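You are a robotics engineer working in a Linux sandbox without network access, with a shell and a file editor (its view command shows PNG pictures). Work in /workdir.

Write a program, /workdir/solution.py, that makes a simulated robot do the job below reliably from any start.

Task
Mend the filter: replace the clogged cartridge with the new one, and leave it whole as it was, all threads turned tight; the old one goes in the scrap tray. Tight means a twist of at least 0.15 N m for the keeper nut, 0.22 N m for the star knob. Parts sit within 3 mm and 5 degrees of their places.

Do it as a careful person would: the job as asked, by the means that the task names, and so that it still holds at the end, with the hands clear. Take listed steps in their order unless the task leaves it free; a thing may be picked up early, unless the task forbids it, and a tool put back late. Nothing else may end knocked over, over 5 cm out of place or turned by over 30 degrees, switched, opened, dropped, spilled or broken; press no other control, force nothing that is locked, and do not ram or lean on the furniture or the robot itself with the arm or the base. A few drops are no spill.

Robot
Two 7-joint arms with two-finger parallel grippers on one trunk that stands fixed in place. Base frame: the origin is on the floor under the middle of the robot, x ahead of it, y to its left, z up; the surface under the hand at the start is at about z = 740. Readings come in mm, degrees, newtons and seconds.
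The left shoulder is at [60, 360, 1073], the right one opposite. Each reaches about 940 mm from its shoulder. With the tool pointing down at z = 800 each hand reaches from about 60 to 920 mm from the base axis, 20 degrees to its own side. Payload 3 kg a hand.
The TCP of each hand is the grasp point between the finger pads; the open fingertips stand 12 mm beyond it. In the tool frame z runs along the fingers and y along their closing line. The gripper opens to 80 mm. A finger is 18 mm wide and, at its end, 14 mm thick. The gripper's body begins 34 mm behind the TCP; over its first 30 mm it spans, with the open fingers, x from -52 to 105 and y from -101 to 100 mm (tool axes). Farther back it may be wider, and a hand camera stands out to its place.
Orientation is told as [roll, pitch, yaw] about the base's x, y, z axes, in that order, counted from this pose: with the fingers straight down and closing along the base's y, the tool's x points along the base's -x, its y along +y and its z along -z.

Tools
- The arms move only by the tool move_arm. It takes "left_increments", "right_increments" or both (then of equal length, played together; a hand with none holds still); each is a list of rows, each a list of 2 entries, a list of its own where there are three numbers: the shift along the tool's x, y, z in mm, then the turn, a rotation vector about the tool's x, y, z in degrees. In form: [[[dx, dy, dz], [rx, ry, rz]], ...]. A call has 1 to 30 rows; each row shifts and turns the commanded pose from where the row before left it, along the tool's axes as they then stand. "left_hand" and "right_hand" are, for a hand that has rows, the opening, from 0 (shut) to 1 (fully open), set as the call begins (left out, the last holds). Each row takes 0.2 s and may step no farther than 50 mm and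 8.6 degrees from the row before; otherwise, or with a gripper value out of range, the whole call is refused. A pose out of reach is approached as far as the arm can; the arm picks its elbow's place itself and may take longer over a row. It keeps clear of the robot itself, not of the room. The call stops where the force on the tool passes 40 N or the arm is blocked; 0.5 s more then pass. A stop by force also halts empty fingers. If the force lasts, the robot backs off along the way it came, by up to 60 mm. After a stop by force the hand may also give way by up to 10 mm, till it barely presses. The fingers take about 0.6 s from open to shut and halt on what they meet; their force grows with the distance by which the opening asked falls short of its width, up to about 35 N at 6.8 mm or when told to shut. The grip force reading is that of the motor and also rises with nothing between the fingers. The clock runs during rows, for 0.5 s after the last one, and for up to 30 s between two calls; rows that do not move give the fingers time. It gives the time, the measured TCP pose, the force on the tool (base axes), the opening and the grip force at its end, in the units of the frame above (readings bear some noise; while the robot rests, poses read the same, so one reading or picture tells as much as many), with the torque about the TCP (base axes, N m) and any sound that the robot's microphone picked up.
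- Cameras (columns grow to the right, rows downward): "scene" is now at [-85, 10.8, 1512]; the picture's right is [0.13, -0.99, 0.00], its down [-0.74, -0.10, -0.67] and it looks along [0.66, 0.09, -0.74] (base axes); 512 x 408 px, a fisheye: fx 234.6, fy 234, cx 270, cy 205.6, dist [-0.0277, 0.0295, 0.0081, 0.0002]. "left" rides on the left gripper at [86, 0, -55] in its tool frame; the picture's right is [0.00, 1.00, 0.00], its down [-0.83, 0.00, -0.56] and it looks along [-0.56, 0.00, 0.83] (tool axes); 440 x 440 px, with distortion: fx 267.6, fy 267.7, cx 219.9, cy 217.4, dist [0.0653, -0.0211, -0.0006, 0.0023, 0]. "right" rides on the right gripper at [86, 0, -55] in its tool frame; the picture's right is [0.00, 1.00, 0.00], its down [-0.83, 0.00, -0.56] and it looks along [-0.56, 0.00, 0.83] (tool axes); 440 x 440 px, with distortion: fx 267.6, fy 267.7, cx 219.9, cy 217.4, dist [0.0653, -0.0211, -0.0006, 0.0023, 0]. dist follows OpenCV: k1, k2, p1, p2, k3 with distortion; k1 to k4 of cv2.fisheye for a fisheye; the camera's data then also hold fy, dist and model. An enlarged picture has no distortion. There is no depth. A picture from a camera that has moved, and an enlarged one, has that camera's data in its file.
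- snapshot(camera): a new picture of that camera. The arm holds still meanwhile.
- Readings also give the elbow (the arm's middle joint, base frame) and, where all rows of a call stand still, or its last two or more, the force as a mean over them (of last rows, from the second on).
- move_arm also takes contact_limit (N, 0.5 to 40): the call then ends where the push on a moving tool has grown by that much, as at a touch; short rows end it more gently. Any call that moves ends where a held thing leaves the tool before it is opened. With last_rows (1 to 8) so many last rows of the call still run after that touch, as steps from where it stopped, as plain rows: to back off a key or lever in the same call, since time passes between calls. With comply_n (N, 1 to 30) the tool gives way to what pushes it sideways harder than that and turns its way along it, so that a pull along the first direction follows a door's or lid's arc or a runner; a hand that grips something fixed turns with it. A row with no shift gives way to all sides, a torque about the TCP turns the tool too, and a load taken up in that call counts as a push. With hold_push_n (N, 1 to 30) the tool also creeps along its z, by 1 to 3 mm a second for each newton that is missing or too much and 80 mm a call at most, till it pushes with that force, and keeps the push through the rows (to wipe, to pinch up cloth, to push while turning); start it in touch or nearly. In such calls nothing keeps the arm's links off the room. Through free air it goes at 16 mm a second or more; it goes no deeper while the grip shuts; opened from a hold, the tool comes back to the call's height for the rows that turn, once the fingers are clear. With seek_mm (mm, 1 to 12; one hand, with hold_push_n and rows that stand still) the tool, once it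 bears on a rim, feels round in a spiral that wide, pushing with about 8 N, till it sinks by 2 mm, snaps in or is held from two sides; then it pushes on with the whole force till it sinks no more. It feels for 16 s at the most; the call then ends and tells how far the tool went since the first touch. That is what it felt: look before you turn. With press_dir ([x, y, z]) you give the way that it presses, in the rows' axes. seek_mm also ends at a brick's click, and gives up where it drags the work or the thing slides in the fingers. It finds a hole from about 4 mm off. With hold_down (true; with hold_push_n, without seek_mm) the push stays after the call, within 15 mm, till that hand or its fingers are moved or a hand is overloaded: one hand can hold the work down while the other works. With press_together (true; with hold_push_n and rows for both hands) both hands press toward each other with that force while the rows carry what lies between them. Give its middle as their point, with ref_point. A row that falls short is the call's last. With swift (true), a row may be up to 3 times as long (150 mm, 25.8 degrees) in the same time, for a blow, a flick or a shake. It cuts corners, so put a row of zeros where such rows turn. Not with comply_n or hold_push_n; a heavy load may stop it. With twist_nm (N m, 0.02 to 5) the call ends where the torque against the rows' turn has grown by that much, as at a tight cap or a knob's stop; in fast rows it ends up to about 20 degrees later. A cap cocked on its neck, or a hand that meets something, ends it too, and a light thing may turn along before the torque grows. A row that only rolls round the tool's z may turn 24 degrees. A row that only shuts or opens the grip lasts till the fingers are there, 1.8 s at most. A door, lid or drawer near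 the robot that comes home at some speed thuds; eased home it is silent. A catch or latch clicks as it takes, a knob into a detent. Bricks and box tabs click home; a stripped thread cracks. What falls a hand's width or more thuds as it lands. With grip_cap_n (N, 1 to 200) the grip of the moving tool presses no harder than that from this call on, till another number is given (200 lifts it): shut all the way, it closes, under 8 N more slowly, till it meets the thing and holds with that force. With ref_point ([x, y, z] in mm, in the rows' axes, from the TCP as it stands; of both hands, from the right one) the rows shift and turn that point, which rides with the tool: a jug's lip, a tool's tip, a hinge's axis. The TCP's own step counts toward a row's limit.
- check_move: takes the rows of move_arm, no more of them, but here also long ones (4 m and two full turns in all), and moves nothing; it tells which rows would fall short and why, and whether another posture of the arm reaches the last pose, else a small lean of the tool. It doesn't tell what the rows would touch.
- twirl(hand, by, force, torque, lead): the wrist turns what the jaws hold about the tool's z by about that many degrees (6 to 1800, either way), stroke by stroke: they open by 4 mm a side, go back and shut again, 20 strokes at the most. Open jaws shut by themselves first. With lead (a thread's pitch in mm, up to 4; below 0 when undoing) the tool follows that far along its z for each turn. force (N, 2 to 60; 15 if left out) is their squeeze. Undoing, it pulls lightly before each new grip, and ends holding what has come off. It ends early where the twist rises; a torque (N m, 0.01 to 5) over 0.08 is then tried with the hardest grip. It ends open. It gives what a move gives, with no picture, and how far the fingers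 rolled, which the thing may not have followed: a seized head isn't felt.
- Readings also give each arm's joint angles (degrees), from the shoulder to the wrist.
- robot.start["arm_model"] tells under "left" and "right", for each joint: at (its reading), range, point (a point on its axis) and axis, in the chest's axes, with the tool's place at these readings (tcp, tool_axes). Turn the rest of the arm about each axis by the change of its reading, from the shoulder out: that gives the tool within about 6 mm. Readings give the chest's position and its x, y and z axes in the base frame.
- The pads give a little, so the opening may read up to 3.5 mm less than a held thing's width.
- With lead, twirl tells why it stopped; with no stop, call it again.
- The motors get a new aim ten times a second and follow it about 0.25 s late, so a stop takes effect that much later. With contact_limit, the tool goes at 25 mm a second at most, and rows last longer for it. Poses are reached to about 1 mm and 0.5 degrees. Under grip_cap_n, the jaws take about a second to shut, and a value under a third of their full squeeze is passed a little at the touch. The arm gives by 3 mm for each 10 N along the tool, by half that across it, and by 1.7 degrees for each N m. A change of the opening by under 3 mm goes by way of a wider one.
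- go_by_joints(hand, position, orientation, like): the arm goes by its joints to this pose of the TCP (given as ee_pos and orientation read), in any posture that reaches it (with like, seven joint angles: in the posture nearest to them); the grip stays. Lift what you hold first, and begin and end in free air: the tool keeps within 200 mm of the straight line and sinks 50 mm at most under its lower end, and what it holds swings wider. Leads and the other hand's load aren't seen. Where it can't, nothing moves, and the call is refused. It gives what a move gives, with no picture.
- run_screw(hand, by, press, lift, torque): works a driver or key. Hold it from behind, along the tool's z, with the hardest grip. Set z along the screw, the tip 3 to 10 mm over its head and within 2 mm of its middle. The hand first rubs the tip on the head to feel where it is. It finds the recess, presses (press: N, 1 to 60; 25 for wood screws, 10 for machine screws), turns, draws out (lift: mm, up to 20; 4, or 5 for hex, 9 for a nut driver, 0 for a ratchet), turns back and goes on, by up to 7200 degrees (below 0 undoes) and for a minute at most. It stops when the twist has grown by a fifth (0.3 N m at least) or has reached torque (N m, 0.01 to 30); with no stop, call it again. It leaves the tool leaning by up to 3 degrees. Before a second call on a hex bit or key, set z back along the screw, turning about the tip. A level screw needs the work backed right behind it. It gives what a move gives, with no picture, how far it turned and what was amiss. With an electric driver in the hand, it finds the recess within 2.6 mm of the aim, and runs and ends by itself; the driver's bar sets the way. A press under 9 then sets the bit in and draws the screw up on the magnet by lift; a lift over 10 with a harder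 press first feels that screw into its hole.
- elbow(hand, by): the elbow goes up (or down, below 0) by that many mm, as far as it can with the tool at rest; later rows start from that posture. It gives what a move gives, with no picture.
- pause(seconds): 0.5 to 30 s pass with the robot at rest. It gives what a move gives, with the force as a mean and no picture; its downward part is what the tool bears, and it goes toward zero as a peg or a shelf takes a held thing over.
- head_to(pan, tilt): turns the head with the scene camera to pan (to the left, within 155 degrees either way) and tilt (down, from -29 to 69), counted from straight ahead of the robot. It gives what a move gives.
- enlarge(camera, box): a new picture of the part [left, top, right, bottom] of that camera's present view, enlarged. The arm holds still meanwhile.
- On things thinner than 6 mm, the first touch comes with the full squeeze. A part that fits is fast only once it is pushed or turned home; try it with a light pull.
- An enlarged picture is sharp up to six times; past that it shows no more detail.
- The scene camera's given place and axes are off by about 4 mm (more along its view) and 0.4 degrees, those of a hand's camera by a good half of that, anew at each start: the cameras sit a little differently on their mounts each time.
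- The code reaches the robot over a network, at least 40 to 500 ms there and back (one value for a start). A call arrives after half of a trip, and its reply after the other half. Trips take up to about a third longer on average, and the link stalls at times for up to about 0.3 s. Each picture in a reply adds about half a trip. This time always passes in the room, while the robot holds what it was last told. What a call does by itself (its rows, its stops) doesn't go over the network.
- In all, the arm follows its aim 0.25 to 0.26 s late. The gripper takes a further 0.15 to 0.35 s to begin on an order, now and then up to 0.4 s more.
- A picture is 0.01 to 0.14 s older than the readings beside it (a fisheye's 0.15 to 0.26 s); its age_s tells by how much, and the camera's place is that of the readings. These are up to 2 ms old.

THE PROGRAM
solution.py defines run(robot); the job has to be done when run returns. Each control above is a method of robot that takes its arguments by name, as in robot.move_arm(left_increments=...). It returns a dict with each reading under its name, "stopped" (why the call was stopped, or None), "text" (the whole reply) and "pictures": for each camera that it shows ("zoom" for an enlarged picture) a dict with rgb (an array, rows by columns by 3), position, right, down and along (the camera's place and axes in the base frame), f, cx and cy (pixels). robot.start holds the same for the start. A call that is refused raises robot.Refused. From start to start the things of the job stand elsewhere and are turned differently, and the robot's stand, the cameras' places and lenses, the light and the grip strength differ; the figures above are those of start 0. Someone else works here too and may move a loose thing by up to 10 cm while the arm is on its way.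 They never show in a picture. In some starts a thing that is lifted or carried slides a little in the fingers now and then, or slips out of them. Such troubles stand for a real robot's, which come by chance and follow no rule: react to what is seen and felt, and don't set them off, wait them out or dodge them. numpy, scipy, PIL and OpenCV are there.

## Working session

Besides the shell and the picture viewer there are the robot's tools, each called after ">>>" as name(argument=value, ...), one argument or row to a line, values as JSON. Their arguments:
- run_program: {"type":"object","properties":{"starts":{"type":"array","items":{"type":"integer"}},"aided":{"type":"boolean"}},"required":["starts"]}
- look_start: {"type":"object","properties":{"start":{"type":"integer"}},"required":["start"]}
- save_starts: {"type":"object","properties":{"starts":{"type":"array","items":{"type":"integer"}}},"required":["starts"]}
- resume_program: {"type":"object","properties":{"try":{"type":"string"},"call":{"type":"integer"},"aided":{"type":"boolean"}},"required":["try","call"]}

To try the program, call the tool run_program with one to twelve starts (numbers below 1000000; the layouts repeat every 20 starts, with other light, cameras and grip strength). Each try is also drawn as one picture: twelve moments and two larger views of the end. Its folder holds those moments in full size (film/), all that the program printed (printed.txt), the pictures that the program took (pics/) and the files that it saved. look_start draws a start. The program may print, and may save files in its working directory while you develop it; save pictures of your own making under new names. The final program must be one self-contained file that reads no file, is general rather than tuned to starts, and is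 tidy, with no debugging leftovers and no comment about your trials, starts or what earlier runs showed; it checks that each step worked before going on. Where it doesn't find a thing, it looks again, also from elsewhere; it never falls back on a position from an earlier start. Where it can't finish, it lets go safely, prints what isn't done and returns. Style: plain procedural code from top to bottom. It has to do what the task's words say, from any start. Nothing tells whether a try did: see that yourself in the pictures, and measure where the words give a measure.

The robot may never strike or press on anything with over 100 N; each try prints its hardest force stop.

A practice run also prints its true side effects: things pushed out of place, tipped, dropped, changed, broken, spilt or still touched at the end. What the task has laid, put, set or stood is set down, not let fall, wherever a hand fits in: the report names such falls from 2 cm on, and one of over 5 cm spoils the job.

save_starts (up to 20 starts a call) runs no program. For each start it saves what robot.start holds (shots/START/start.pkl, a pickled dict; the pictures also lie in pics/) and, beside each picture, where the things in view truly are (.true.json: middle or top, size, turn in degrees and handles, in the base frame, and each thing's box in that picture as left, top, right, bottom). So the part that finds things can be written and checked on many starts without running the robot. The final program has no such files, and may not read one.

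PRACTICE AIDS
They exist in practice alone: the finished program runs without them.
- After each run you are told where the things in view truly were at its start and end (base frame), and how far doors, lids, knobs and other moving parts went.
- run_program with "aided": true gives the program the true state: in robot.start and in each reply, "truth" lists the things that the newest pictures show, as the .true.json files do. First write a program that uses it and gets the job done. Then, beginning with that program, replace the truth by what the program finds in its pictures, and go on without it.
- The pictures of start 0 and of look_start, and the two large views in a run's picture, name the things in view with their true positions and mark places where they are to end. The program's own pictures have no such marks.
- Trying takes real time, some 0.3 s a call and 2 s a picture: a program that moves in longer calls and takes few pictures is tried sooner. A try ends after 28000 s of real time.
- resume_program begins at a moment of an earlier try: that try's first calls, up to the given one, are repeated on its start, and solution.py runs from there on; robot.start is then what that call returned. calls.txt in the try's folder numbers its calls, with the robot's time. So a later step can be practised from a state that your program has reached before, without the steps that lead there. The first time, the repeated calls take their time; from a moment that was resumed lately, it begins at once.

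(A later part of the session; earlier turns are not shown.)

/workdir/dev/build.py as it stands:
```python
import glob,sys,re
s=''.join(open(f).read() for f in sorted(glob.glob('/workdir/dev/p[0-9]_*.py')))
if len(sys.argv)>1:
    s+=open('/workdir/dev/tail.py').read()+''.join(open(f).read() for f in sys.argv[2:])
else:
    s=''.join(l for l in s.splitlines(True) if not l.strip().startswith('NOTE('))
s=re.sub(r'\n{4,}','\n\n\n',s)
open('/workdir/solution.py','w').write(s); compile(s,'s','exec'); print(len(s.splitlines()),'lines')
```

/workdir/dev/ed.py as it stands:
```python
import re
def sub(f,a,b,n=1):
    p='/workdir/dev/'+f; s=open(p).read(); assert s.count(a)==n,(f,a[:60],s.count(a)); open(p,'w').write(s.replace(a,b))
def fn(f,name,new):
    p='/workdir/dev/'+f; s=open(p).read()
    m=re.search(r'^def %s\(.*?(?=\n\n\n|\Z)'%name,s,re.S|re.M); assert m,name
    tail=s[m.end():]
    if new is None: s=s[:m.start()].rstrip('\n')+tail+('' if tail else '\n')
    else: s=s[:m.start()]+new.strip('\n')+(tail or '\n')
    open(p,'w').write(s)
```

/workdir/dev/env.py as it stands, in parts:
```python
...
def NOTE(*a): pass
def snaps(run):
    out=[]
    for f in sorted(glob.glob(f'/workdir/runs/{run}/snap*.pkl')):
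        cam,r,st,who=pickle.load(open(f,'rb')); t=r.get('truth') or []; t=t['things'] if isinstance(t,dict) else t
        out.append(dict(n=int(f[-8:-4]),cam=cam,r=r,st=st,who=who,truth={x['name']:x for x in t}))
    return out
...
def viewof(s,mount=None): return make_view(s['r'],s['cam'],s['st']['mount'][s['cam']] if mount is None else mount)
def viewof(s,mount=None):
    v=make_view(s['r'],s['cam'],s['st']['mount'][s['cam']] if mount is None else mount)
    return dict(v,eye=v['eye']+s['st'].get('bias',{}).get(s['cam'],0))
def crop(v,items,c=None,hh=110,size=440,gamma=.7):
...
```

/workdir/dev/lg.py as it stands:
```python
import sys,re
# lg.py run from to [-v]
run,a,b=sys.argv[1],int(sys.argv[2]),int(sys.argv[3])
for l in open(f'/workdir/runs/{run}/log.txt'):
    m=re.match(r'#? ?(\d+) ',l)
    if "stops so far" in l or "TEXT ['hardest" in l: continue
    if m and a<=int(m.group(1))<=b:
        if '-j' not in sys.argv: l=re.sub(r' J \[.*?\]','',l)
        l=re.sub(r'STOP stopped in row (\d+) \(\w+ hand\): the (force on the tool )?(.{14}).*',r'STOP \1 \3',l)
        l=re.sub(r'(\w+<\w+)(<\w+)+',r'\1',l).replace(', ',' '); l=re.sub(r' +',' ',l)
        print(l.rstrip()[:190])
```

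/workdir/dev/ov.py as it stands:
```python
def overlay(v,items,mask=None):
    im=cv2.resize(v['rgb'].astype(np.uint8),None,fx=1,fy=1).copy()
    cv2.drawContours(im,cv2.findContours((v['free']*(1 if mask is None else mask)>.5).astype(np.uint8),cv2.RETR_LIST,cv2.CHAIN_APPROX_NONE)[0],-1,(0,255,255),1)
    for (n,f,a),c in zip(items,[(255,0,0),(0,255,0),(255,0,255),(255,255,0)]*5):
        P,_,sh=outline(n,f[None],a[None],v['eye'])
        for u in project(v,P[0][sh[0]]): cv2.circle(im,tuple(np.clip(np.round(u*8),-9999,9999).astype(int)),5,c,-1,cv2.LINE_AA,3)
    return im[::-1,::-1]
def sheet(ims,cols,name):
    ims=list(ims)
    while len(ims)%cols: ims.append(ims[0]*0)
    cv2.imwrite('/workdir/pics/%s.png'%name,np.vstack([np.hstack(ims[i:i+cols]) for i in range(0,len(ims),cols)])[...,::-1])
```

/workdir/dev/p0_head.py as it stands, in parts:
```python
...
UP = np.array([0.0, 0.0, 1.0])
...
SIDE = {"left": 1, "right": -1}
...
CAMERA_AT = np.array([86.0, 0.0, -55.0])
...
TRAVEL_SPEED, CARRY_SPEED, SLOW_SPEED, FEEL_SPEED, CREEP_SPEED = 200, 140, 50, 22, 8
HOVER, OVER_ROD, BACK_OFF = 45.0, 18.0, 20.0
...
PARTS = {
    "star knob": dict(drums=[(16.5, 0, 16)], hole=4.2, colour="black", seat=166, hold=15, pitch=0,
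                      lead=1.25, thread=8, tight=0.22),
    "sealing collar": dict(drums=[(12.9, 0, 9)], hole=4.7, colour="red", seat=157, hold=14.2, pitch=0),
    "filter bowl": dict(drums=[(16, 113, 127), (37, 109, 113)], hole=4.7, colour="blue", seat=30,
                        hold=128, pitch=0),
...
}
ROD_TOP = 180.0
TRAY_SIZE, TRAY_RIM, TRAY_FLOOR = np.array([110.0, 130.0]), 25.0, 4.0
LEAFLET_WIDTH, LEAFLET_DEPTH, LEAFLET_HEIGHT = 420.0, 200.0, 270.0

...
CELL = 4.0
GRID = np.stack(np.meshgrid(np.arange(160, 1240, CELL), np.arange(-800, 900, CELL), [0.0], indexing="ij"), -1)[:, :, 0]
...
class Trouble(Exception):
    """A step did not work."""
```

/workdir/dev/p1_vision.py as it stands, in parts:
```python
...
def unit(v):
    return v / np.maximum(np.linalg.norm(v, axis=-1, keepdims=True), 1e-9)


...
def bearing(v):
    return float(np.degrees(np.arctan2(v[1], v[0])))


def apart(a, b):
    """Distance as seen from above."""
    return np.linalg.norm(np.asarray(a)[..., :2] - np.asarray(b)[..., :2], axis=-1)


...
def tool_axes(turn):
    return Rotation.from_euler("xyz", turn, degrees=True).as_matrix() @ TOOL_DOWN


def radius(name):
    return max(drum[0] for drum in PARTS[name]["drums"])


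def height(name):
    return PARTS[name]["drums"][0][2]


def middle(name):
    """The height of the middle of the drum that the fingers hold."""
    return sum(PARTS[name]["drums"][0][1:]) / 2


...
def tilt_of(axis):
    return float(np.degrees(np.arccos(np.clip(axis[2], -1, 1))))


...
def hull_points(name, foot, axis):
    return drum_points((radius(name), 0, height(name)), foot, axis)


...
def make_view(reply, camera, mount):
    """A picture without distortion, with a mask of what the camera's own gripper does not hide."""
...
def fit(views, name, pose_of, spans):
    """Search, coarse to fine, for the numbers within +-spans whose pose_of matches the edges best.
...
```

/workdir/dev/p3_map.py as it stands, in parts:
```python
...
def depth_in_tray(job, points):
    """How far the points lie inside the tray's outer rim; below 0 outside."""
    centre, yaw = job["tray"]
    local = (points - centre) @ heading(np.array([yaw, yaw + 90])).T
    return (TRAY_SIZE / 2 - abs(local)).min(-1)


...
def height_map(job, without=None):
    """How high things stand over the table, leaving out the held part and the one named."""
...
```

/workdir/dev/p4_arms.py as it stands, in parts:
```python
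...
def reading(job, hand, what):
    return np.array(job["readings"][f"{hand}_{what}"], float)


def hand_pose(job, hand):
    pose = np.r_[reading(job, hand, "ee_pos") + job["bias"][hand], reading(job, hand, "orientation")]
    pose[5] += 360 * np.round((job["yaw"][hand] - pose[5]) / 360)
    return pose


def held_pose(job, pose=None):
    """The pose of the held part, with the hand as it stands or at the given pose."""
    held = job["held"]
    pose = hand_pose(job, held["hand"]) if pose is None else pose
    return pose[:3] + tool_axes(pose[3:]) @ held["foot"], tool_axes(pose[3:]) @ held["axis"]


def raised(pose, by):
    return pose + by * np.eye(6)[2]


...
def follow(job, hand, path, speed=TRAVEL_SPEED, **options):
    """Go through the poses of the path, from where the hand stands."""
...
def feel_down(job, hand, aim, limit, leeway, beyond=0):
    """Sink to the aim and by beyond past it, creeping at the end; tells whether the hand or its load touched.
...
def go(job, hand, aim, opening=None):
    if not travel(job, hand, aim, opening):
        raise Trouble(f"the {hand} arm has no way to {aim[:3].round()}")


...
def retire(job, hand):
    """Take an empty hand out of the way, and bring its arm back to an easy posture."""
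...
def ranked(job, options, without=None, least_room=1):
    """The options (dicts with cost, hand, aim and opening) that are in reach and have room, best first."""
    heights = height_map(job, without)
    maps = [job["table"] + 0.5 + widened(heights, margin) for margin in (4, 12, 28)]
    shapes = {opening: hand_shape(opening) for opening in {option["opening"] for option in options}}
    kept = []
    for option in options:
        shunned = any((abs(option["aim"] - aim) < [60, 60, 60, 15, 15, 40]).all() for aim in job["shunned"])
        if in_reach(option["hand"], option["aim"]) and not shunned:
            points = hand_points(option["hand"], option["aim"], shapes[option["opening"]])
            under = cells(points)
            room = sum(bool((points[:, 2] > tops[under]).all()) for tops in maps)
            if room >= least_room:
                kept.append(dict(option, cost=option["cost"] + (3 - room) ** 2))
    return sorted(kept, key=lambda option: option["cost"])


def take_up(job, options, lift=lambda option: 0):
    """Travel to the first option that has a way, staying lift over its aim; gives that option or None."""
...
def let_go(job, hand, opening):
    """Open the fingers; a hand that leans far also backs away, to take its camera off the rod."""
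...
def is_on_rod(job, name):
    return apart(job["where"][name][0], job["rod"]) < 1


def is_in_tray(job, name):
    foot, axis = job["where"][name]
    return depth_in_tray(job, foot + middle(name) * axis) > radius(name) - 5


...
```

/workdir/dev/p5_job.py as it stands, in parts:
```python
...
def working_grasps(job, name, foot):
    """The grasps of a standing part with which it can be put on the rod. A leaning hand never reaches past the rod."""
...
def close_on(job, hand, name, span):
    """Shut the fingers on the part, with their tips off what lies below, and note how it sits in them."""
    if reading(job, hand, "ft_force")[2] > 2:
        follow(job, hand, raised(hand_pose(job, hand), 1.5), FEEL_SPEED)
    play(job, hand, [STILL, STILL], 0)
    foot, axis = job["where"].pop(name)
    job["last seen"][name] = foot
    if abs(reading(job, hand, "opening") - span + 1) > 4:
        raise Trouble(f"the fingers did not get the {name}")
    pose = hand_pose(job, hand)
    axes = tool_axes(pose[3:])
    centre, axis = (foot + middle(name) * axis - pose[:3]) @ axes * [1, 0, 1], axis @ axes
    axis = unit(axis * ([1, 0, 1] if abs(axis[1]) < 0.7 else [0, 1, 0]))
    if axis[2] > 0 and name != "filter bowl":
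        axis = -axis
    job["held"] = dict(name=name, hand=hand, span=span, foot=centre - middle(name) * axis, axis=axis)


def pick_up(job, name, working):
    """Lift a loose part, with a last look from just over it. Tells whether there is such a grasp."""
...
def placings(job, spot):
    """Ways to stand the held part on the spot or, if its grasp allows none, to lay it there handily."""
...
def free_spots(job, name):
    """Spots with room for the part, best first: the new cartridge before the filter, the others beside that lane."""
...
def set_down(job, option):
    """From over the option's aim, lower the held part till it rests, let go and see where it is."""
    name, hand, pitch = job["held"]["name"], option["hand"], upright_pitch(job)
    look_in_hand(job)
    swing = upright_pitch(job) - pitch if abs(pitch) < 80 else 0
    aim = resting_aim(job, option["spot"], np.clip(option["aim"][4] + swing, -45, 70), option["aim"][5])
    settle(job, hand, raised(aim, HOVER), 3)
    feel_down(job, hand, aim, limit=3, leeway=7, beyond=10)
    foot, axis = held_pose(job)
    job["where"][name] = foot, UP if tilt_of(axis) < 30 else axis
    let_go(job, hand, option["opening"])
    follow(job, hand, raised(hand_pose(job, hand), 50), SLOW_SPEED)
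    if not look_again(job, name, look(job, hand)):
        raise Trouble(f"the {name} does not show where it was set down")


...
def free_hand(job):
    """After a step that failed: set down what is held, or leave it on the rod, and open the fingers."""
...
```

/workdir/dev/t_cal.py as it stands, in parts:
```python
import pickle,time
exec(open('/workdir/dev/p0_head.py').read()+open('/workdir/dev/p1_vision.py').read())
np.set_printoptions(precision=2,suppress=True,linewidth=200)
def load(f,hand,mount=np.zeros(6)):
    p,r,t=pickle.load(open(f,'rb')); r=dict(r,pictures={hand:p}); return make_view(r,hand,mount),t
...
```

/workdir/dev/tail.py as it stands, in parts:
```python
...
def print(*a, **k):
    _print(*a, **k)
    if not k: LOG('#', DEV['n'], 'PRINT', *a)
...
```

```bash
cd /workdir && python3 dev/lg.py 022_start27 298 322 | cut -c1-230; cat > /tmp/v.py <<'E'
exec(open('/workdir/dev/env.py').read())
ims=[]
for s in snaps('022_start27'):
    if s['n'] in (306,312):
        h=s['st']['held'];job=dict(s['st'],readings=s['r']); name=h['name']; hand=h['hand']
        foot,axis=held_pose(job); view=viewof(s); axes=tool_axes(hand_pose(job,hand)[3:])
        true=np.array(s['truth'][name]['centre'])-axis*height(name)/2
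        seen,_,score=fit([view],name,lambda q:(foot+q@axes.T,np.tile(axis,(len(q),1))),[12,1.5,12])
        print(foot,true,seen,score)
        ims.append(crop(view,[(name,true,axis),(name,seen,axis)],c=np.array([220,220]),hh=220,size=600))
cv2.imwrite('/tmp/v.png',np.hstack(ims)[...,::-1])
E
python3 /tmp/v.py
```

```text
299 690.9 travel<take_up l [810.8 118.8 818.1] [-0.1 -25.0 -74.9] F [-0.5 1.0 -0.3] Tz -0.01 op 75.7
# 301 loose new cartridge 0.75/0.75 [ 0.2 -1. -0. ] t0 | 0.49/0.49 [ -0.6 -15.1 1. ] t90 | 0.49/0.49 [ -0.7 -15. 1. ] t90 | 0.13/0.30 [ 0.4 -0. 1. ] t90 | 0.31/0.31 [ 3.9 -17.4 1. ] t90 TRUE
302 692.6 settle<pick_up l [812.2 117.8 818.6] [-0.1 -25.0 -74.9] F [0.2 0.3 -0.1] Tz 0.0 op 75.7
303 695.6 feel_down<pick_up l [811.7 117.6 781.7] [-0.1 -25.0 -74.9] F [-0.6 -0.6 -0.2] Tz 0.04 op 75.7
304 697.5 feel_down<pick_up l [812.3 117.4 774.4] [0.4 -25.1 -75.6] F [-0.3 -0.4 -0.7] Tz 0.02 op 75.7
305 699.4 close_on<pick_up l [812.3 117.4 774.4] [0.4 -25.1 -75.6] F [0.1 0.8 0.1] Tz 0.05 op 50.7
# 306 hand new cartridge 0.00/0.00 [-0.1 -1.9 -0. ] t0 | 0.00/0.69 [-0.6 -0.5 -3.8] t0 TRUE ([812.0 119.0 765.0] 0)
307 701.4 pick_up<move_aside l [811.7 117.4 798.6] [0.5 -25.2 -75.6] F [0.9 0.3 -0.7] Tz 0.03 op 50.7
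309 702.5 travel<take_up l [811.5 117.3 818.4] [0.4 -25.1 -75.6] F [-0.1 -0.2 -0.4] Tz 0.02 op 50.7
310 706.6 travel<take_up l [561.3 57.2 824.9] [-0.2 -25.0 -75.2] F [0.4 -0.7 -1.0] Tz -0.02 op 50.7
# 312 hand new cartridge 0.00/0.00 [-0.6 -0.7 -3.3] t0 | 0.00/0.66 [-1. -0.8 -3.4] t0 TRUE ([561.0 59.0 815.0] 1)
313 709.9 feel_down<set_down l [561.1 59.1 784.2] [0.1 -25.1 -75.7] F [0.1 -0.4 -1.0] Tz -0.02 op 50.7
314 712.2 feel_down<set_down l [561.0 59.0 774.7] [0.2 -25.1 -75.7] F [-0.1 0.4 0.3] Tz 0.02 op 50.7 STOP 9 changed by as
315 713.6 let_go<set_down l [561.0 59.0 774.7] [0.2 -25.1 -75.7] F [-0.7 0.1 -0.3] Tz -0.03 op 71.9
316 715.7 set_down<park l [561.0 59.3 824.1] [0.1 -25.1 -75.7] F [-0.2 0.5 -1.2] Tz -0.01 op 71.9
# 317 loose new cartridge 0.68/0.68 [-0.4 -0.9 -0. ] t0 | 0.39/0.39 [ 6.7 -12.8 1. ] t90 | 0.38/0.38 [ 6.3 -12.1 1. ] t90 | 0.13/0.33 [2.8 5. 1. ] t90 | 0.28/0.28 [ 3.3 -17.3 1. ] t90 TRUE (
319 720.2 travel<retire l [430.8 448.6 1133.8] [-0.1 0.2 -0.1] F [-0.2 -0.1 -0.4] Tz -0.04 op 71.9
322 725.8 travel<take_up r [559.4 58.2 835.8] [0.1 67.8 -97.0] F [0.3 -0.1 -0.1] Tz -0.02 op 75.5
[812.07 117.17 739.97] [812.15 119.04 740.  ] [815.2  103.07 735.92] 0.6915750504515256
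[560.35  58.36 786.66] [560.91  59.02 790.  ] [561.8   50.35 786.47] 0.6622587140943653
```

View /tmp/v.png

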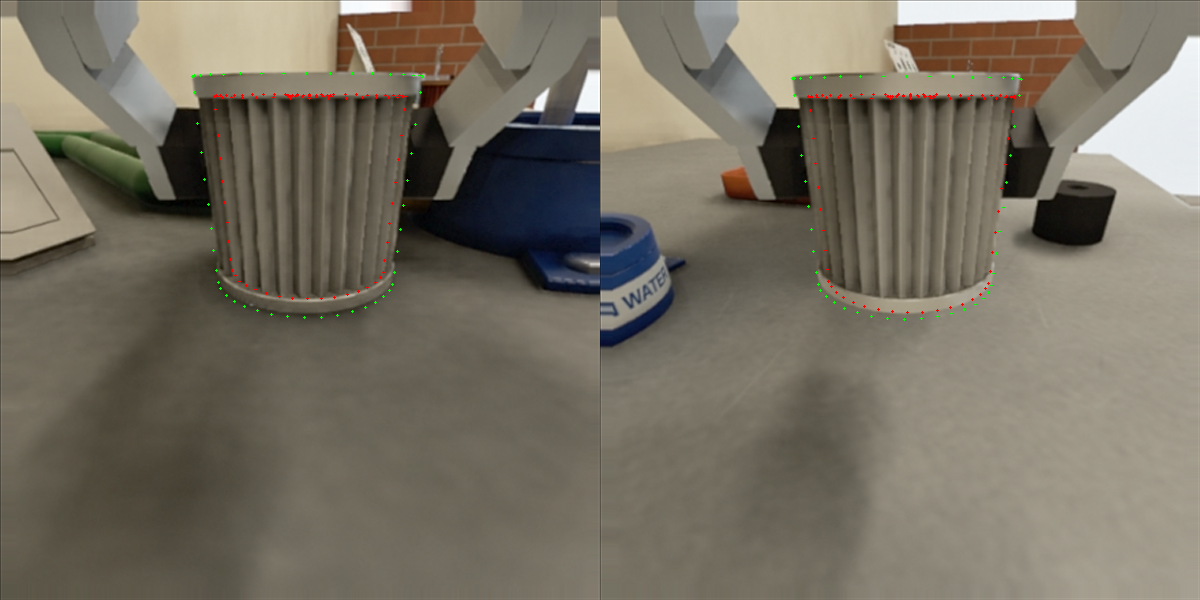

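```bash
cd /workdir && grep -n "NOTE(" dev/p[0-9]_*.py | cut -c1-200; grep -n "^def \(seen_shift\|look_in_hand\|park\|free_spots\|set_down\|withdraw\|free_hand\|take_off\|fetch\|close_on\|move_aside\|feel_down\)" dev/p[0-9]_*.py; cat dev/t_plan.py; ls runs/021_start32/job*
```

```text
dev/p3_map.py:59:    NOTE("tray", best, score.max())
dev/p3_map.py:86:    NOTE("loose", name, [(s, f, a, x[2]) for (s, f, a), x in zip(rated, fits)])
dev/p4_arms.py:285:    NOTE("rod", name, [(match, foot, UP, score)])
dev/p4_arms.py:344:    NOTE("hand", name, [(0, foot, axis, 0), (0, seen, axis, score)])
dev/p4_arms.py:414:            NOTE("rough", "filter bowl", [(0, foot, UP, score)])
dev/p4_arms.py:424:        NOTE("mount", hand, len(views[hand]), mount * [1, 1, 1, 57, 57, 57], top, misfit)
dev/p5_job.py:265:        NOTE("slide", count, held_pose(job)[0] - at_height(job["rod"], level))
dev/p5_job.py:291:    NOTE("level", name, touched, level - seat(job, name)[2])
dev/p5_job.py:339:        NOTE("undo", name, pulled[2] - start - lead)
dev/p5_job.py:361:        NOTE("tight", name, np.array(twists[-4:]))
dev/p5_job.py:413:    NOTE("hold", name, off)
dev/p5_job.py:527:            NOTE("step", steps[0][0].__name__, steps[0][1])
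dev/p4_arms.py:115:def feel_down(job, hand, aim, limit, leeway, beyond=0):
dev/p4_arms.py:332:def seen_shift(job, hand, name, foot, axis, resting):
dev/p4_arms.py:348:def look_in_hand(job, resting=False):
dev/p5_job.py:55:def close_on(job, hand, name, span):
dev/p5_job.py:137:def free_spots(job, name):
dev/p5_job.py:152:def set_down(job, option):
dev/p5_job.py:168:def park(job):
dev/p5_job.py:195:def move_aside(job, name):
dev/p5_job.py:202:def fetch(job, name):
dev/p5_job.py:431:def take_off(job, name):
dev/p5_job.py:478:def free_hand(job):
dev/p5_job.py:503:def withdraw(job):
# offline: where would parts be parked, and is the new cartridge taken directly?
exec(open('/workdir/dev/env.py').read())
for run in sys.argv[1:]:
    fs=sorted(glob.glob(f'/workdir/runs/{run}/job*.pkl')); j=pickle.load(open(fs[1],'rb')); j['shunned']=[]; j.setdefault('taken',[])
    out=[]; t=time.time()
    def spot_for(name):
        return next(s for s in free_spots(j,name) if len(ranked(j,working_grasps(j,name,s),least_room=3))>2)
    for name in ["star knob","sealing collar","filter bowl","keeper nut","carbon block"]:
        j['where'].pop(name); s=spot_for(name); j['where'][name]=(s,UP); out.append((name.split()[1],tuple((s-j['rod'])[:2].round().astype(int).tolist())))
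    j['where'].pop('clogged cartridge'); n='new cartridge'; f=j['where'][n][0]
    d=ranked(j,working_grasps(j,n,f),n,3); j['where'].pop(n); s=spot_for(n)
    print(run,j['rod'][:2].round(),(f-j['rod'])[:2].round(),*['%s%s'%o for o in out],'direct',[int(g['aim'][5]) for g in d[:3]],'relay',(s-j['rod'])[:2].round(),[len(ranked(j,working_grasps(j,k,j['where'][k][0]),k,3)) for k in ('keeper nut','carbon block')])
runs/021_start32/job0057.pkl
runs/021_start32/job0063.pkl
runs/021_start32/job0101.pkl
runs/021_start32/job0115.pkl
runs/021_start32/job0133.pkl
runs/021_start32/job0212.pkl
runs/021_start32/job0231.pkl
runs/021_start32/job0260.pkl
runs/021_start32/job0312.pkl
runs/021_start32/job0338.pkl
runs/021_start32/job0449.pkl
runs/021_start32/job0479.pkl
runs/021_start32/job0512.pkl
```

```bash
cd /workdir && cat > dev/t_lane.py <<'E'
exec(open('/workdir/dev/env.py').read())
run=sys.argv[1]
fs=sorted(glob.glob(f'/workdir/runs/{run}/job*.pkl')); j=pickle.load(open(fs[7],'rb')); j['shunned']=[]
n='new cartridge'; j['where'].pop(n)
print({k:(v[0]-j['rod'])[:2].round() for k,v in j['where'].items()})
j['readings']={'left_ee_pos':[500,0,820],'left_orientation':[0,0,-45]}; j['yaw']['left']=-45
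j['held']=dict(name=n,hand='left',span=52,foot=np.array([0,0,35.]),axis=np.array([0,0,-1.]))
t=time.time(); S=free_spots(j,n); print(len(S)); G={}
for s in S:
    if apart(s,j['rod'])>450: continue
    g=working_grasps(j,n,s)
    a=len(ranked(j,g,least_room=3)) if g else 0; b=len(ranked(j,g,least_room=2)) if g else 0
    G[int(s[0]),int(s[1])]='A' if a>2 else 'b' if b else '.'
print(time.time()-t)
for x in range(900,300,-20): print(x,''.join(G.get((x,y),' ') for y in range(460,-480,-20)))
t=time.time(); print(len(ranked(j,placings(j,S[0]),least_room=2)),time.time()-t)
E
python3 dev/t_lane.py 021_start32; python3 dev/t_lane.py 022_start45
```

```text
{'star knob': array([-166.,  159.]), 'sealing collar': array([-246.,  142.]), 'filter bowl': array([-66., 300.]), 'keeper nut': array([-165., -160.]), 'carbon block': array([-265., -198.]), 'clogged cartridge': array([  15., -287.])}
668
6.833860397338867
900                                  bbbbbbbbbb    
880                                 bbbbbbbbbbbb   
860                                bbbbbbbbbbbbA   
840                                           bAA  
820                                             A  
800   .                                         A  
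780   ......                                     A 
760  ............                                A 
740  .....     .....                             A 
720  ...         ...                             A 
700  ..           ..                             A 
680  ..           .                              A 
660  .             .                             A 
640  .             .                             A 
620  .                                           A 
600  .                                          AA 
580                                             A  
560                                           AAA  
540   .                  b   b           bAAAAAAA  
520    .                 AAAAb           AAAAAAA   
500    ...               AAAAb            AAAAAA   
480    .......            AAAb             AAAAA   
460     .......           AAAbb            AAAA    
440      ......           AAAAb            AAA     
420      ......           AAAAb             AA     
400                                                
380                                                
360                                                
340                                                
320                                                
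19 0.028829336166381836
{'star knob': array([-156.,  169.]), 'sealing collar': array([-235.,  149.]), 'filter bowl': array([-15., 270.]), 'keeper nut': array([-154., -150.]), 'carbon block': array([-255., -189.]), 'clogged cartridge': array([  19., -285.])}
570
6.1340861320495605
900                            ..bbbbb             
880                           bbbbAAAAA            
860                           bAAAAAAAA            
840                          bbbbbbbAAAA           
820                          bbbbbbbbbAAA          
800                         bb       bAAA          
780                                     A          
760                                      A         
740                                      A         
720                                      A         
700                                                
680                                                
660                                                
640                                       A        
620                                       A        
600                                                
580                                      A         
560                                      A         
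540                                      A         
520                                     AA         
500                                  AAAA          
480 ..           AAAAb           bAAAAAAA          
460 ..           AAAAb            AAAAAAA          
440 ..            AAAb             AAAAA           
420 ...           AAAbb            AAAAA           
400 ...           AAAAb            AAAA            
380 ...           AAAAb             AAA            
360 ...           AAAbb            AAA             
340                                                
320                                                
19 0.01835036277770996
```

```bash
cd /workdir && sed -n 332,346p dev/p4_arms.py && python3 - <<'E'
exec(open('dev/ed.py').read())
fn('p4_arms.py','seen_shift','''
def seen_shift(job, hand, name, foot, axis, resting):
    """How far from the given foot the hand's camera shows a part between its fingers, in tool axes.

    The picture gives the line of sight to its top. On that line a resting part is at its known height.
    One that hangs has slid down rather than sideways; seen steeply, its size tells roughly how far.
    """
    view, axes = look(job, hand), tool_axes(hand_pose(job, hand)[3:])
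    eye = view["eye"] - height(name) * axis
    drops = [0] if resting else np.arange(0, 1.5 * (height(name) - middle(name)), 20)
    fits = [fit([view], name, lambda q: (foot - drop * UP + q @ axes.T, np.tile(axis, (len(q), 1))), [12, 1.5, 12])
            for drop in drops]
    seen, _, score = max(fits, key=lambda found: found[2] - np.linalg.norm(found[0] - foot) / 300)
    sight, eye = seen - eye, eye - axes @ job["sighting"].get((hand, PARTS[name]["pitch"]), np.zeros(3))
    weights = [sight * [1, 1, firmness] for firmness in ((25,) if resting else (25, 0.05))]
    shares = [((foot - eye) @ w) / (sight @ w) for w in weights]
    if not resting and score > 0.55 and tilt_of(-unit(sight)) < 35:
        shares.append(1 - 3 / np.linalg.norm(sight))
    seen = min((eye + share * sight for share in shares), key=lambda point: point[2])
    NOTE("hand", name, [(0, foot, axis, 0), (0, seen, axis, score)])
    return (seen - foot) @ axes * (score > 0.3)
''')
sub('p5_job.py','''job["held"] = dict(name=name, hand=hand, span=span, foot=centre - middle(name) * axis, axis=axis)''',
'''job["held"] = dict(name=name, hand=hand, span=span, foot=centre - middle(name) * axis, axis=axis, leeway=0)''')
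fn('p5_job.py','free_spots','''
def free_spots(job, name):
    """Spots with room for the part, best first: the new cartridge before the filter, the others beside that lane."""
    room = CELL * distance_transform_edt((height_map(job) == 0) & (depth_in_tray(job, GRID) < 0))
    inland = CELL * distance_transform_edt(np.pad(job["top"], 1))[1:-1, 1:-1]
    good = (room > radius(name) + 40 + 0.6 * height(name)) & (inland > 110) & (apart(GRID, job["rod"]) > 150)
    spots, side = GRID[::5, ::5][good[::5, ::5]] + job["table"] * UP, SIDE[job["worker"][name]]
    if name == "new cartridge":
        cost = apart(spots, job["rod"] + LANE)
    else:
        aside = 125 + radius(name)
        cost = apart(spots, job["rod"] + [-160, side * aside, 0]) + 300 * (side * (spots - job["rod"])[:, 1] < aside)
    for aim in job["shunned"]:
        cost += 5 * np.maximum(90 - apart(spots, aim), 0)
    return spots[np.argsort(cost)]
''')
sub('p5_job.py','''    feel_down(job, hand, aim, limit=3, leeway=7, beyond=10)
''','''    # A part that touches early time and again hangs lower than the camera shows.
    job["held"]["leeway"] += 7
    feel_down(job, hand, aim, limit=3, leeway=job["held"]["leeway"], beyond=10)
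''')
fn('p5_job.py','park','''
def park(job):
    """Set the held part down on the table, if possible where its own hand can take it up again."""
    name = job["held"]["name"]
    for room, grasps in ((3, 3), (2, 1), (0, 0)):
        spots = (spot for spot in free_spots(job, name)
                 if len(ranked(job, working_grasps(job, name, spot), least_room=room)) >= grasps)
        ways = filter(None, (ranked(job, placings(job, spot), least_room=2) for spot in spots))
        for options in itertools.islice(ways, 0, 60, 6):
            option = take_up(job, options, lambda option: HOVER)
            if option:
                return set_down(job, option)
    job["shunned"].clear()
    raise Trouble(f"there is no place to set the {name} down")
''')
fn('p5_job.py','move_aside','''
def make_room(job, name, place, reach):
    """Take the loose parts within reach of the place elsewhere, but for the one named."""
    for other in [other for other in job["where"] if other != name]:
        loose = not is_on_rod(job, other) and not is_in_tray(job, other)
        if loose and apart(job["where"][other][0], place) < reach + radius(other) and pick_up(job, other, working=False):
            park(job)


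def move_aside(job, name):
    """Take a loose part with whichever hand gets at it, and set it down in the open."""
    if name == "new cartridge":
        make_room(job, name, job["rod"] + LANE, 105)
    if not pick_up(job, name, working=False):
        make_room(job, name, job["where"][name][0], 60)
        job["shunned"].clear()
        raise Trouble(f"neither hand can get at the {name}")
    park(job)
''')
fn('p5_job.py','withdraw','''
def lower_in_place(job):
    """Lower the held part where it hangs, till it rests, and let go."""
    name, hand, span = (job["held"][key] for key in ("name", "hand", "span"))
    drop = hull_points(name, *held_pose(job))[:, 2].min() - job["table"]
    follow(job, hand, raised(hand_pose(job, hand), -drop - 5), FEEL_SPEED, contact_limit=3)
    let_go(job, hand, span + 20)


def withdraw(job):
    """Leave nothing in the fingers and take the hand away."""
    for attempt in range(5):
        try:
            if job["held"] and attempt > 1:
                lower_in_place(job)
            elif job["held"] or (job["busy"] and reading(job, job["busy"], "finger_force") > 5):
                free_hand(job)
            if job["busy"]:
                retire(job, job["busy"])
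            return
        except (Slipped, Trouble) as why:
            print(f"While letting go: {why}.")
''')
sub('p0_head.py','''ROD_TOP = 180.0
''','''ROD_TOP = 180.0
LANE = np.array([-175.0, 0.0, 0.0])  # from the rod to where both hands get at the new cartridge
''')
sub('p4_arms.py','''    heights = height_map(job, without)
    maps = [job["table"] + 0.5''','''    if not options:
        return []
    heights = height_map(job, without)
    maps = [job["table"] + 0.5''')
E
cat > dev/t_shift.py <<'E'
exec(open('/workdir/dev/env.py').read())
from multiprocessing import Pool
from PIL import Image
import os
CUR={}
def look(job,hand): return CUR['view']
def one(run):
    out=[]
    for s in snaps(run):
        h=s['st']['held']
        if not h or h['name'] not in s['truth'] or s['cam']!=h['hand'] or 'look_in_hand' not in s['who'] or 'pick_up' in s['who']: continue
        job=dict(s['st'],readings=s['r']); name=h['name']; hand=h['hand']
        foot,axis=held_pose(job); CUR['view']=viewof(s); axes=tool_axes(hand_pose(job,hand)[3:])
        t=s['truth'][name]; true=np.array(t['centre'])-axis*height(name)/2
        e=foot+axes@seen_shift(job,hand,name,foot,axis,False)-true
        out.append((run,s['n'],name,round(hand_pose(job,hand)[4]),float(np.hypot(*e[:2])),float(e[2])))
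    return out
# the picture of the deep slide
for n in (340,345):
    pic=json.load(open(f'/workdir/runs/024_start112/pics/{n}_left.json')); pic['rgb']=np.array(Image.open(f'/workdir/runs/024_start112/pics/{n}_left.png').convert('RGB'))
    turn=[0,0,bearing(pic['along'])]; tcp=np.array(pic['position'])-tool_axes(turn)@CAMERA_AT
    r={'pictures':{'left':pic},'left_ee_pos':tcp,'left_orientation':turn,'left_opening':51}
    CUR['view']=make_view(r,'left',np.zeros(6)); job=dict(readings=r,bias={'left':0},yaw={'left':-45},sighting={})
    print(n,tcp,seen_shift(job,'left','new cartridge',tcp-35*UP,UP,False))
runs=[os.path.basename(r) for p in sys.argv[1:] for r in sorted(glob.glob('/workdir/runs/'+p+'_*'))]
R=sum(Pool(2).map(one,runs),[])
for k in sorted({(r[2],abs(r[3])>20) for r in R}):
    A=np.array([r[4:] for r in R if (r[2],abs(r[3])>20)==k])
    print(k,len(A),'xy',np.percentile(A[:,0],[50,95,100]),'dz',np.percentile(A[:,1],[0,5,50,95,100]))
E
OMP_NUM_THREADS=1 timeout 560 python3 dev/t_shift.py 021 022
```

```text
def seen_shift(job, hand, name, foot, axis, resting):
    """How far from the given foot the hand's camera shows a part between its fingers, in tool axes.

    The picture gives the line of sight to its top. On that line a resting part is at its known height,
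    and one that hangs has slid down rather than sideways.
    """
    view, axes = look(job, hand), tool_axes(hand_pose(job, hand)[3:])
    eye = view["eye"] - height(name) * axis
    seen, _, score = fit([view], name, lambda q: (foot + q @ axes.T, np.tile(axis, (len(q), 1))), [12, 1.5, 12])
    sight, eye = seen - eye, eye - axes @ job["sighting"].get((hand, PARTS[name]["pitch"]), np.zeros(3))
    weights = [sight * [1, 1, firmness] for firmness in ((25,) if resting else (25, 0.05))]
    seen = min((eye + sight * ((foot - eye) @ w) / (sight @ w) for w in weights), key=lambda point: point[2])
    NOTE("hand", name, [(0, foot, axis, 0), (0, seen, axis, score)])
    return (seen - foot) @ axes * (score > 0.3)

340 [639.19  87.07 777.  ] [ 0.13 -1.15  4.55]
345 [496.54  -0.58 821.7 ] [ 1.23 -1.03 29.57]
('carbon block', True) 48 xy [0.66 1.14 1.34] dz [-4.81 -1.2  -0.07  0.86  1.17]
('clogged cartridge', True) 24 xy [0.52 0.86 0.88] dz [-1.68 -0.98  0.1   1.    1.7 ]
('filter bowl', False) 48 xy [0.7  1.29 1.51] dz [-1.78 -0.97 -0.06  0.74  1.03]
('filter bowl', True) 2 xy [2.86 3.36 3.41] dz [-2.48 -2.44 -2.12 -1.8  -1.76]
('keeper nut', False) 1 xy [1.7 1.7 1.7] dz [0.25 0.25 0.25 0.25 0.25]
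('keeper nut', True) 51 xy [0.67 1.27 5.72] dz [-6.16 -1.5  -0.15  1.41  1.55]
('new cartridge', False) 20 xy [1.15 2.13 2.51] dz [-1.36 -1.14  0.12  0.87  0.97]
('new cartridge', True) 27 xy [0.48 1.17 1.23] dz [-3.39 -1.47 -0.14  0.73  1.58]
('sealing collar', False) 60 xy [0.77 2.29 2.91] dz [-2.35 -1.83 -0.65  0.61  0.87]
('star knob', False) 51 xy [0.89 1.99 3.2 ] dz [ -2.03  -1.54  -0.18   1.35 175.49]
('star knob', True) 1 xy [1.97 1.97 1.97] dz [-0.02 -0.02 -0.02 -0.02 -0.02]
```

```bash
cd /workdir && python3 dev/lg.py 022_start43 398 432 | cut -c1-200
```

```text
398 864.8 let_go<feel_level r [685.6 0.5 880.5] [0.4 42.6 -96.2] F [-0.2 0.5 -0.4] Tz 0.01 op 74.2
# 398 step put_on keeper nut t 864.8
400 866.1 travel<take_up r [686.3 -0.4 904.5] [0.4 42.6 -96.3] F [-0.1 0.1 0.6] Tz -0.03 op 74.2
401 868.9 travel<take_up r [516.5 -161.7 781.6] [-0.4 43.1 -105.0] F [-0.7 0.4 -0.5] Tz 0.02 op 55.4
# 403 loose keeper nut 0.80/0.80 [-0.6 -0.2 -0.2] t0 | 0.47/0.47 [7.1 4.2 8.6] t90 | 0.39/0.39 [5.9 7. 8.6] t90 | 0.41/0.41 [-3.9 8.2 8.6] t90 | 0.35/0.35 [-6.4 7.1 8.6] t90 TRUE ([518.0 -16
404 871.0 settle<pick_up r [518.2 -160.6 781.8] [0.3 43.2 -105.0] F [-0.6 0.7 0.5] Tz -0.02 op 55.4
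405 873.2 feel_down<pick_up r [518.2 -161.5 763.3] [-0.1 42.8 -104.8] F [-0.1 0.0 0.0] Tz -0.01 op 55.4
406 875.3 feel_down<pick_up r [518.1 -160.7 755.9] [-0.1 42.8 -105.3] F [-0.8 1.1 0.6] Tz -0.05 op 55.4
407 877.3 close_on<pick_up r [518.1 -160.7 756.0] [-0.1 42.8 -105.3] F [1.0 -0.7 -0.3] Tz 0.01 op 30.8
# 408 hand keeper nut 0.00/0.00 [-0.5 -0.2 -0.2] t0 | 0.00/0.76 [-0.5 -0.8 -0.2] t0 TRUE ([518.0 -161.0 747.0] 0)
409 879.5 pick_up<fetch r [517.8 -159.3 781.6] [-0.1 42.8 -105.3] F [-0.5 -0.4 -1.3] Tz 0.03 op 30.8
411 882.7 travel<go r [599.5 -0.6 955.0] [0.5 42.9 -96.8] F [0.2 0.7 0.3] Tz 0.0 op 30.4
# 412 hand keeper nut 0.00/0.00 [-1.1 -0.7 3.8] t0 | 0.00/0.50 [-0.9 -0.2 1.3] t0 TRUE ([600.0 -1.0 942.0] 2)
# 412 hold keeper nut [ 0.06 0.51 1.84 0. -0.2 0. ]
414 885.2 travel<go r [685.3 0.9 955.4] [-0.3 43.0 -97.2] F [-0.3 0.1 -1.0] Tz -0.04 op 30.4
415 886.3 settle<slip_on r [685.1 0.6 947.1] [-0.2 42.5 -97.0] F [0.4 0.3 -0.2] Tz 0.01 op 30.4
416 887.3 settle<slip_on r [686.0 -0.5 945.6] [-0.3 43.0 -97.1] F [-1.0 -1.0 0.0] Tz 0.0 op 30.4
417 888.4 settle<slip_on r [684.9 1.4 947.5] [0.4 43.1 -96.6] F [-0.2 -0.6 -0.5] Tz 0.0 op 30.4
418 891.3 slide<slip_on r [685.4 -0.1 913.3] [-0.3 42.5 -97.1] F [0.6 0.3 0.2] Tz -0.01 op 30.4
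419 893.8 slide<slip_on r [685.0 0.3 885.3] [0.2 42.6 -96.3] F [-0.3 0.3 -0.5] Tz 0.0 op 29.9 STOP 9 changed by as
# 419 slide 0 [-0.16 -0.19 1.3 ]
420 895.3 slip_on<put_on r [685.9 0.4 885.2] [0.2 42.6 -96.3] F [-0.3 0.0 0.1] Tz -0.04 op 51.2
421 896.9 feel_level<put_on r [684.7 -0.3 906.3] [0.1 43.1 -96.4] F [0.4 -0.2 0.3] Tz -0.03 op 51.2
422 898.4 feel_level<put_on r [684.7 -0.3 906.3] [0.1 43.1 -96.4] F [0.0 0.5 0.3] Tz 0.0 op 17.1
423 900.3 feel_level<put_on r [684.4 0.5 893.9] [0.0 43.1 -96.4] F [0.1 0.0 -0.3] Tz 0.03 op 17.1 STOP 6 changed by as
# 423 level keeper nut True 9.320065541079543
424 902.0 feel_level<put_on r [685.2 -0.6 905.6] [0.1 43.1 -96.4] F [0.3 -0.2 -0.7] Tz 0.0 op 17.1
425 903.5 let_go<feel_level r [685.3 -0.6 905.6] [0.1 43.1 -96.4] F [-0.8 0.5 0.1] Tz -0.02 op 53.4
427 904.7 travel<go r [685.1 -1.0 913.6] [0.1 43.1 -96.3] F [-1.2 0.0 -0.2] Tz 0.01 op 53.4
428 907.4 reach_round<put_on r [684.8 -0.3 882.7] [-0.4 42.7 -97.5] F [-0.3 0.9 0.1] Tz -0.03 op 53.4
431 910.4 settle<screw_on r [684.9 0.9 881.9] [-0.1 43.0 -45.3] F [0.1 0.6 0.2] Tz -0.02 op 53.4
432 911.5 settle<screw_on r [685.9 -0.4 881.6] [0.4 42.7 -44.5] F [-0.5 -0.4 0.5] Tz 0.03 op 53.4
```

```bash
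cd /workdir && cat >> dev/t_shift.py <<'E'
import subprocess
for r in R:
    if r[4]>3 or abs(r[5])>3:
        print(r); print(subprocess.run(f"grep '^# {r[1]} hand' runs/{r[0]}/log.txt",shell=True,capture_output=True,text=True).stdout)
E
OMP_NUM_THREADS=1 timeout 560 python3 dev/t_shift.py 021 022 | tail -n +14
```

```text
('021_start16', 260, 'carbon block', 43, 1.0773810114713434, -4.8134123345404305)
# 260 hand carbon block 0.00/0.00 [-0.4 -2.   0.7] t0 | 0.00/0.79 [-0.3 -1.  -4.8] t0 TRUE ([422.0, -100.0, 803.0], 0)

('021_start16', 400, 'keeper nut', 43, 1.4265814155593646, -6.159791197522054)
# 400 hand keeper nut 0.00/0.00 [-0.  -0.3  1.4] t0 | 0.00/0.41 [-0.3  1.4 -6.2] t0 TRUE ([686.0, 101.0, 878.0], 0)

('021_start17', 375, 'keeper nut', -25, 5.718591258915183, -1.3512098399860406)
# 375 hand keeper nut 0.00/0.00 [ 5.1 -2.7  0. ] t0 | 0.00/0.71 [ 5.  -2.7 -1.4] t0 TRUE ([476.0, -59.0, 791.0], 0)

('022_start27', 312, 'new cartridge', -25, 1.2270621095881935, -3.3854296766468224)
# 312 hand new cartridge 0.00/0.00 [-0.6 -0.7 -3.3] t0 | 0.00/0.66 [-1.  -0.8 -3.4] t0 TRUE ([561.0, 59.0, 815.0], 1)

('022_start27', 568, 'filter bowl', 55, 3.4116486898669742, -2.480231612836974)
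# 568 hand filter bowl 0.00/0.00 [ 0.4 -5.9 -0.5] t0 | 0.00/0.57 [ 0.5 -3.4 -2.5] t0 TRUE ([701.0, 306.0, 848.0], 6)

('022_start47', 629, 'star knob', 0, 1.2029540955862597, 175.4947619726023)
# 629 hand star knob 0.00/0.00 [ -0.    1.2 175.5] t0 | 0.00/0.19 [ 25.6 -12.  178. ] t0 TRUE ([651.0, 47.0, 769.0], 0)

('022_start59', 103, 'star knob', 0, 3.1950439197430596, -1.5817142940443318)
# 103 hand star knob 0.00/0.00 [2.6 1.9 0.4] t0 | 0.00/0.72 [ 2.8  1.5 -1.6] t0 TRUE ([478.0, 99.0, 792.0], 0)
```

```bash
cd /workdir && cat > dev/x_lane.py <<'E'

# practice only: park the knob in the lane, and give up later with the block in the hand
_fs, _seen = free_spots, set()
def free_spots(job, name):
    s = _fs(job, name)
    if name == "star knob" and name not in _seen:
        _seen.add(name); return s[np.argsort(apart(s, job["rod"] + [-190, 40, 0]))]
    return s
_so, _pk = slip_on, park
def slip_on(job, name):
    if name == "carbon block":
        _seen.add("stop"); raise Trouble("practice stop")
    return _so(job, name)
def park(job):
    if "stop" in _seen: raise Trouble("practice: no place")
    return _pk(job)
E
python3 dev/build.py dev dev/x_lane.py
```

```text
1578 lines
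```

>>> run_program(
  starts=[102],
  aided=true,
)

```text
start 102: the program ran to its end; ended at 821 s after 342 calls; force stops 0; side effects: none; picture: runs/025_start102/film.png
truly, at the start (base frame, mm): new cartridge middle [711.0, 149.0, 765.0], turned -49.0 degrees; carbon block middle [685.0, 50.0, 838.0], turned -90.0 degrees; filter bowl middle [685.0, 50.0, 833.0], turned -90.0 degrees; sealing collar middle [685.0, 50.0, 901.0], turned -90.0 degrees; star knob middle [685.0, 50.0, 914.0], turned -90.0 degrees; clogged cartridge middle [685.0, 50.0, 795.0], turned -90.0 degrees; scrap top [700.0, -220.0, 744.0], turned -90.0 degrees
truly, at the end (base frame, mm): new cartridge middle [685.0, 49.0, 795.0], turned -34.0 degrees; carbon block middle [479.0, -199.0, 758.0], turned -90.0 degrees; filter bowl middle [640.0, 321.0, 803.0], turned -90.0 degrees; keeper nut middle [520.0, -99.0, 747.0], turned -12.0 degrees; star knob middle [439.0, 200.0, 748.0], turned -56.0 degrees; clogged cartridge middle [698.0, -238.0, 769.0], turned -86.0 degrees; scrap top [700.0, -220.0, 744.0], turned -90.0 degrees
Setback: practice stop.
Setback: practice: no place.
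Setback: practice: no place.
Setback: practice: no place.
Setback: practice: no place.
Setback: practice: no place.
Setback: practice: no place.
Setback: practice: no place.
Stopped: 8 attempts with the carbon block have failed. Not done: put on the carbon block, put on the keeper nut, put on the filter bowl, put on the sealing collar, put on the star knob, recheck the clogged cartridge.
While letting go: practice: no place.
While letting go: practice: no place.
```

```bash
cd /workdir && python3 dev/build.py && cp solution.py dev/cand_026.py && python3 dev/build.py dev
```

```text
1495 lines
1562 lines
```

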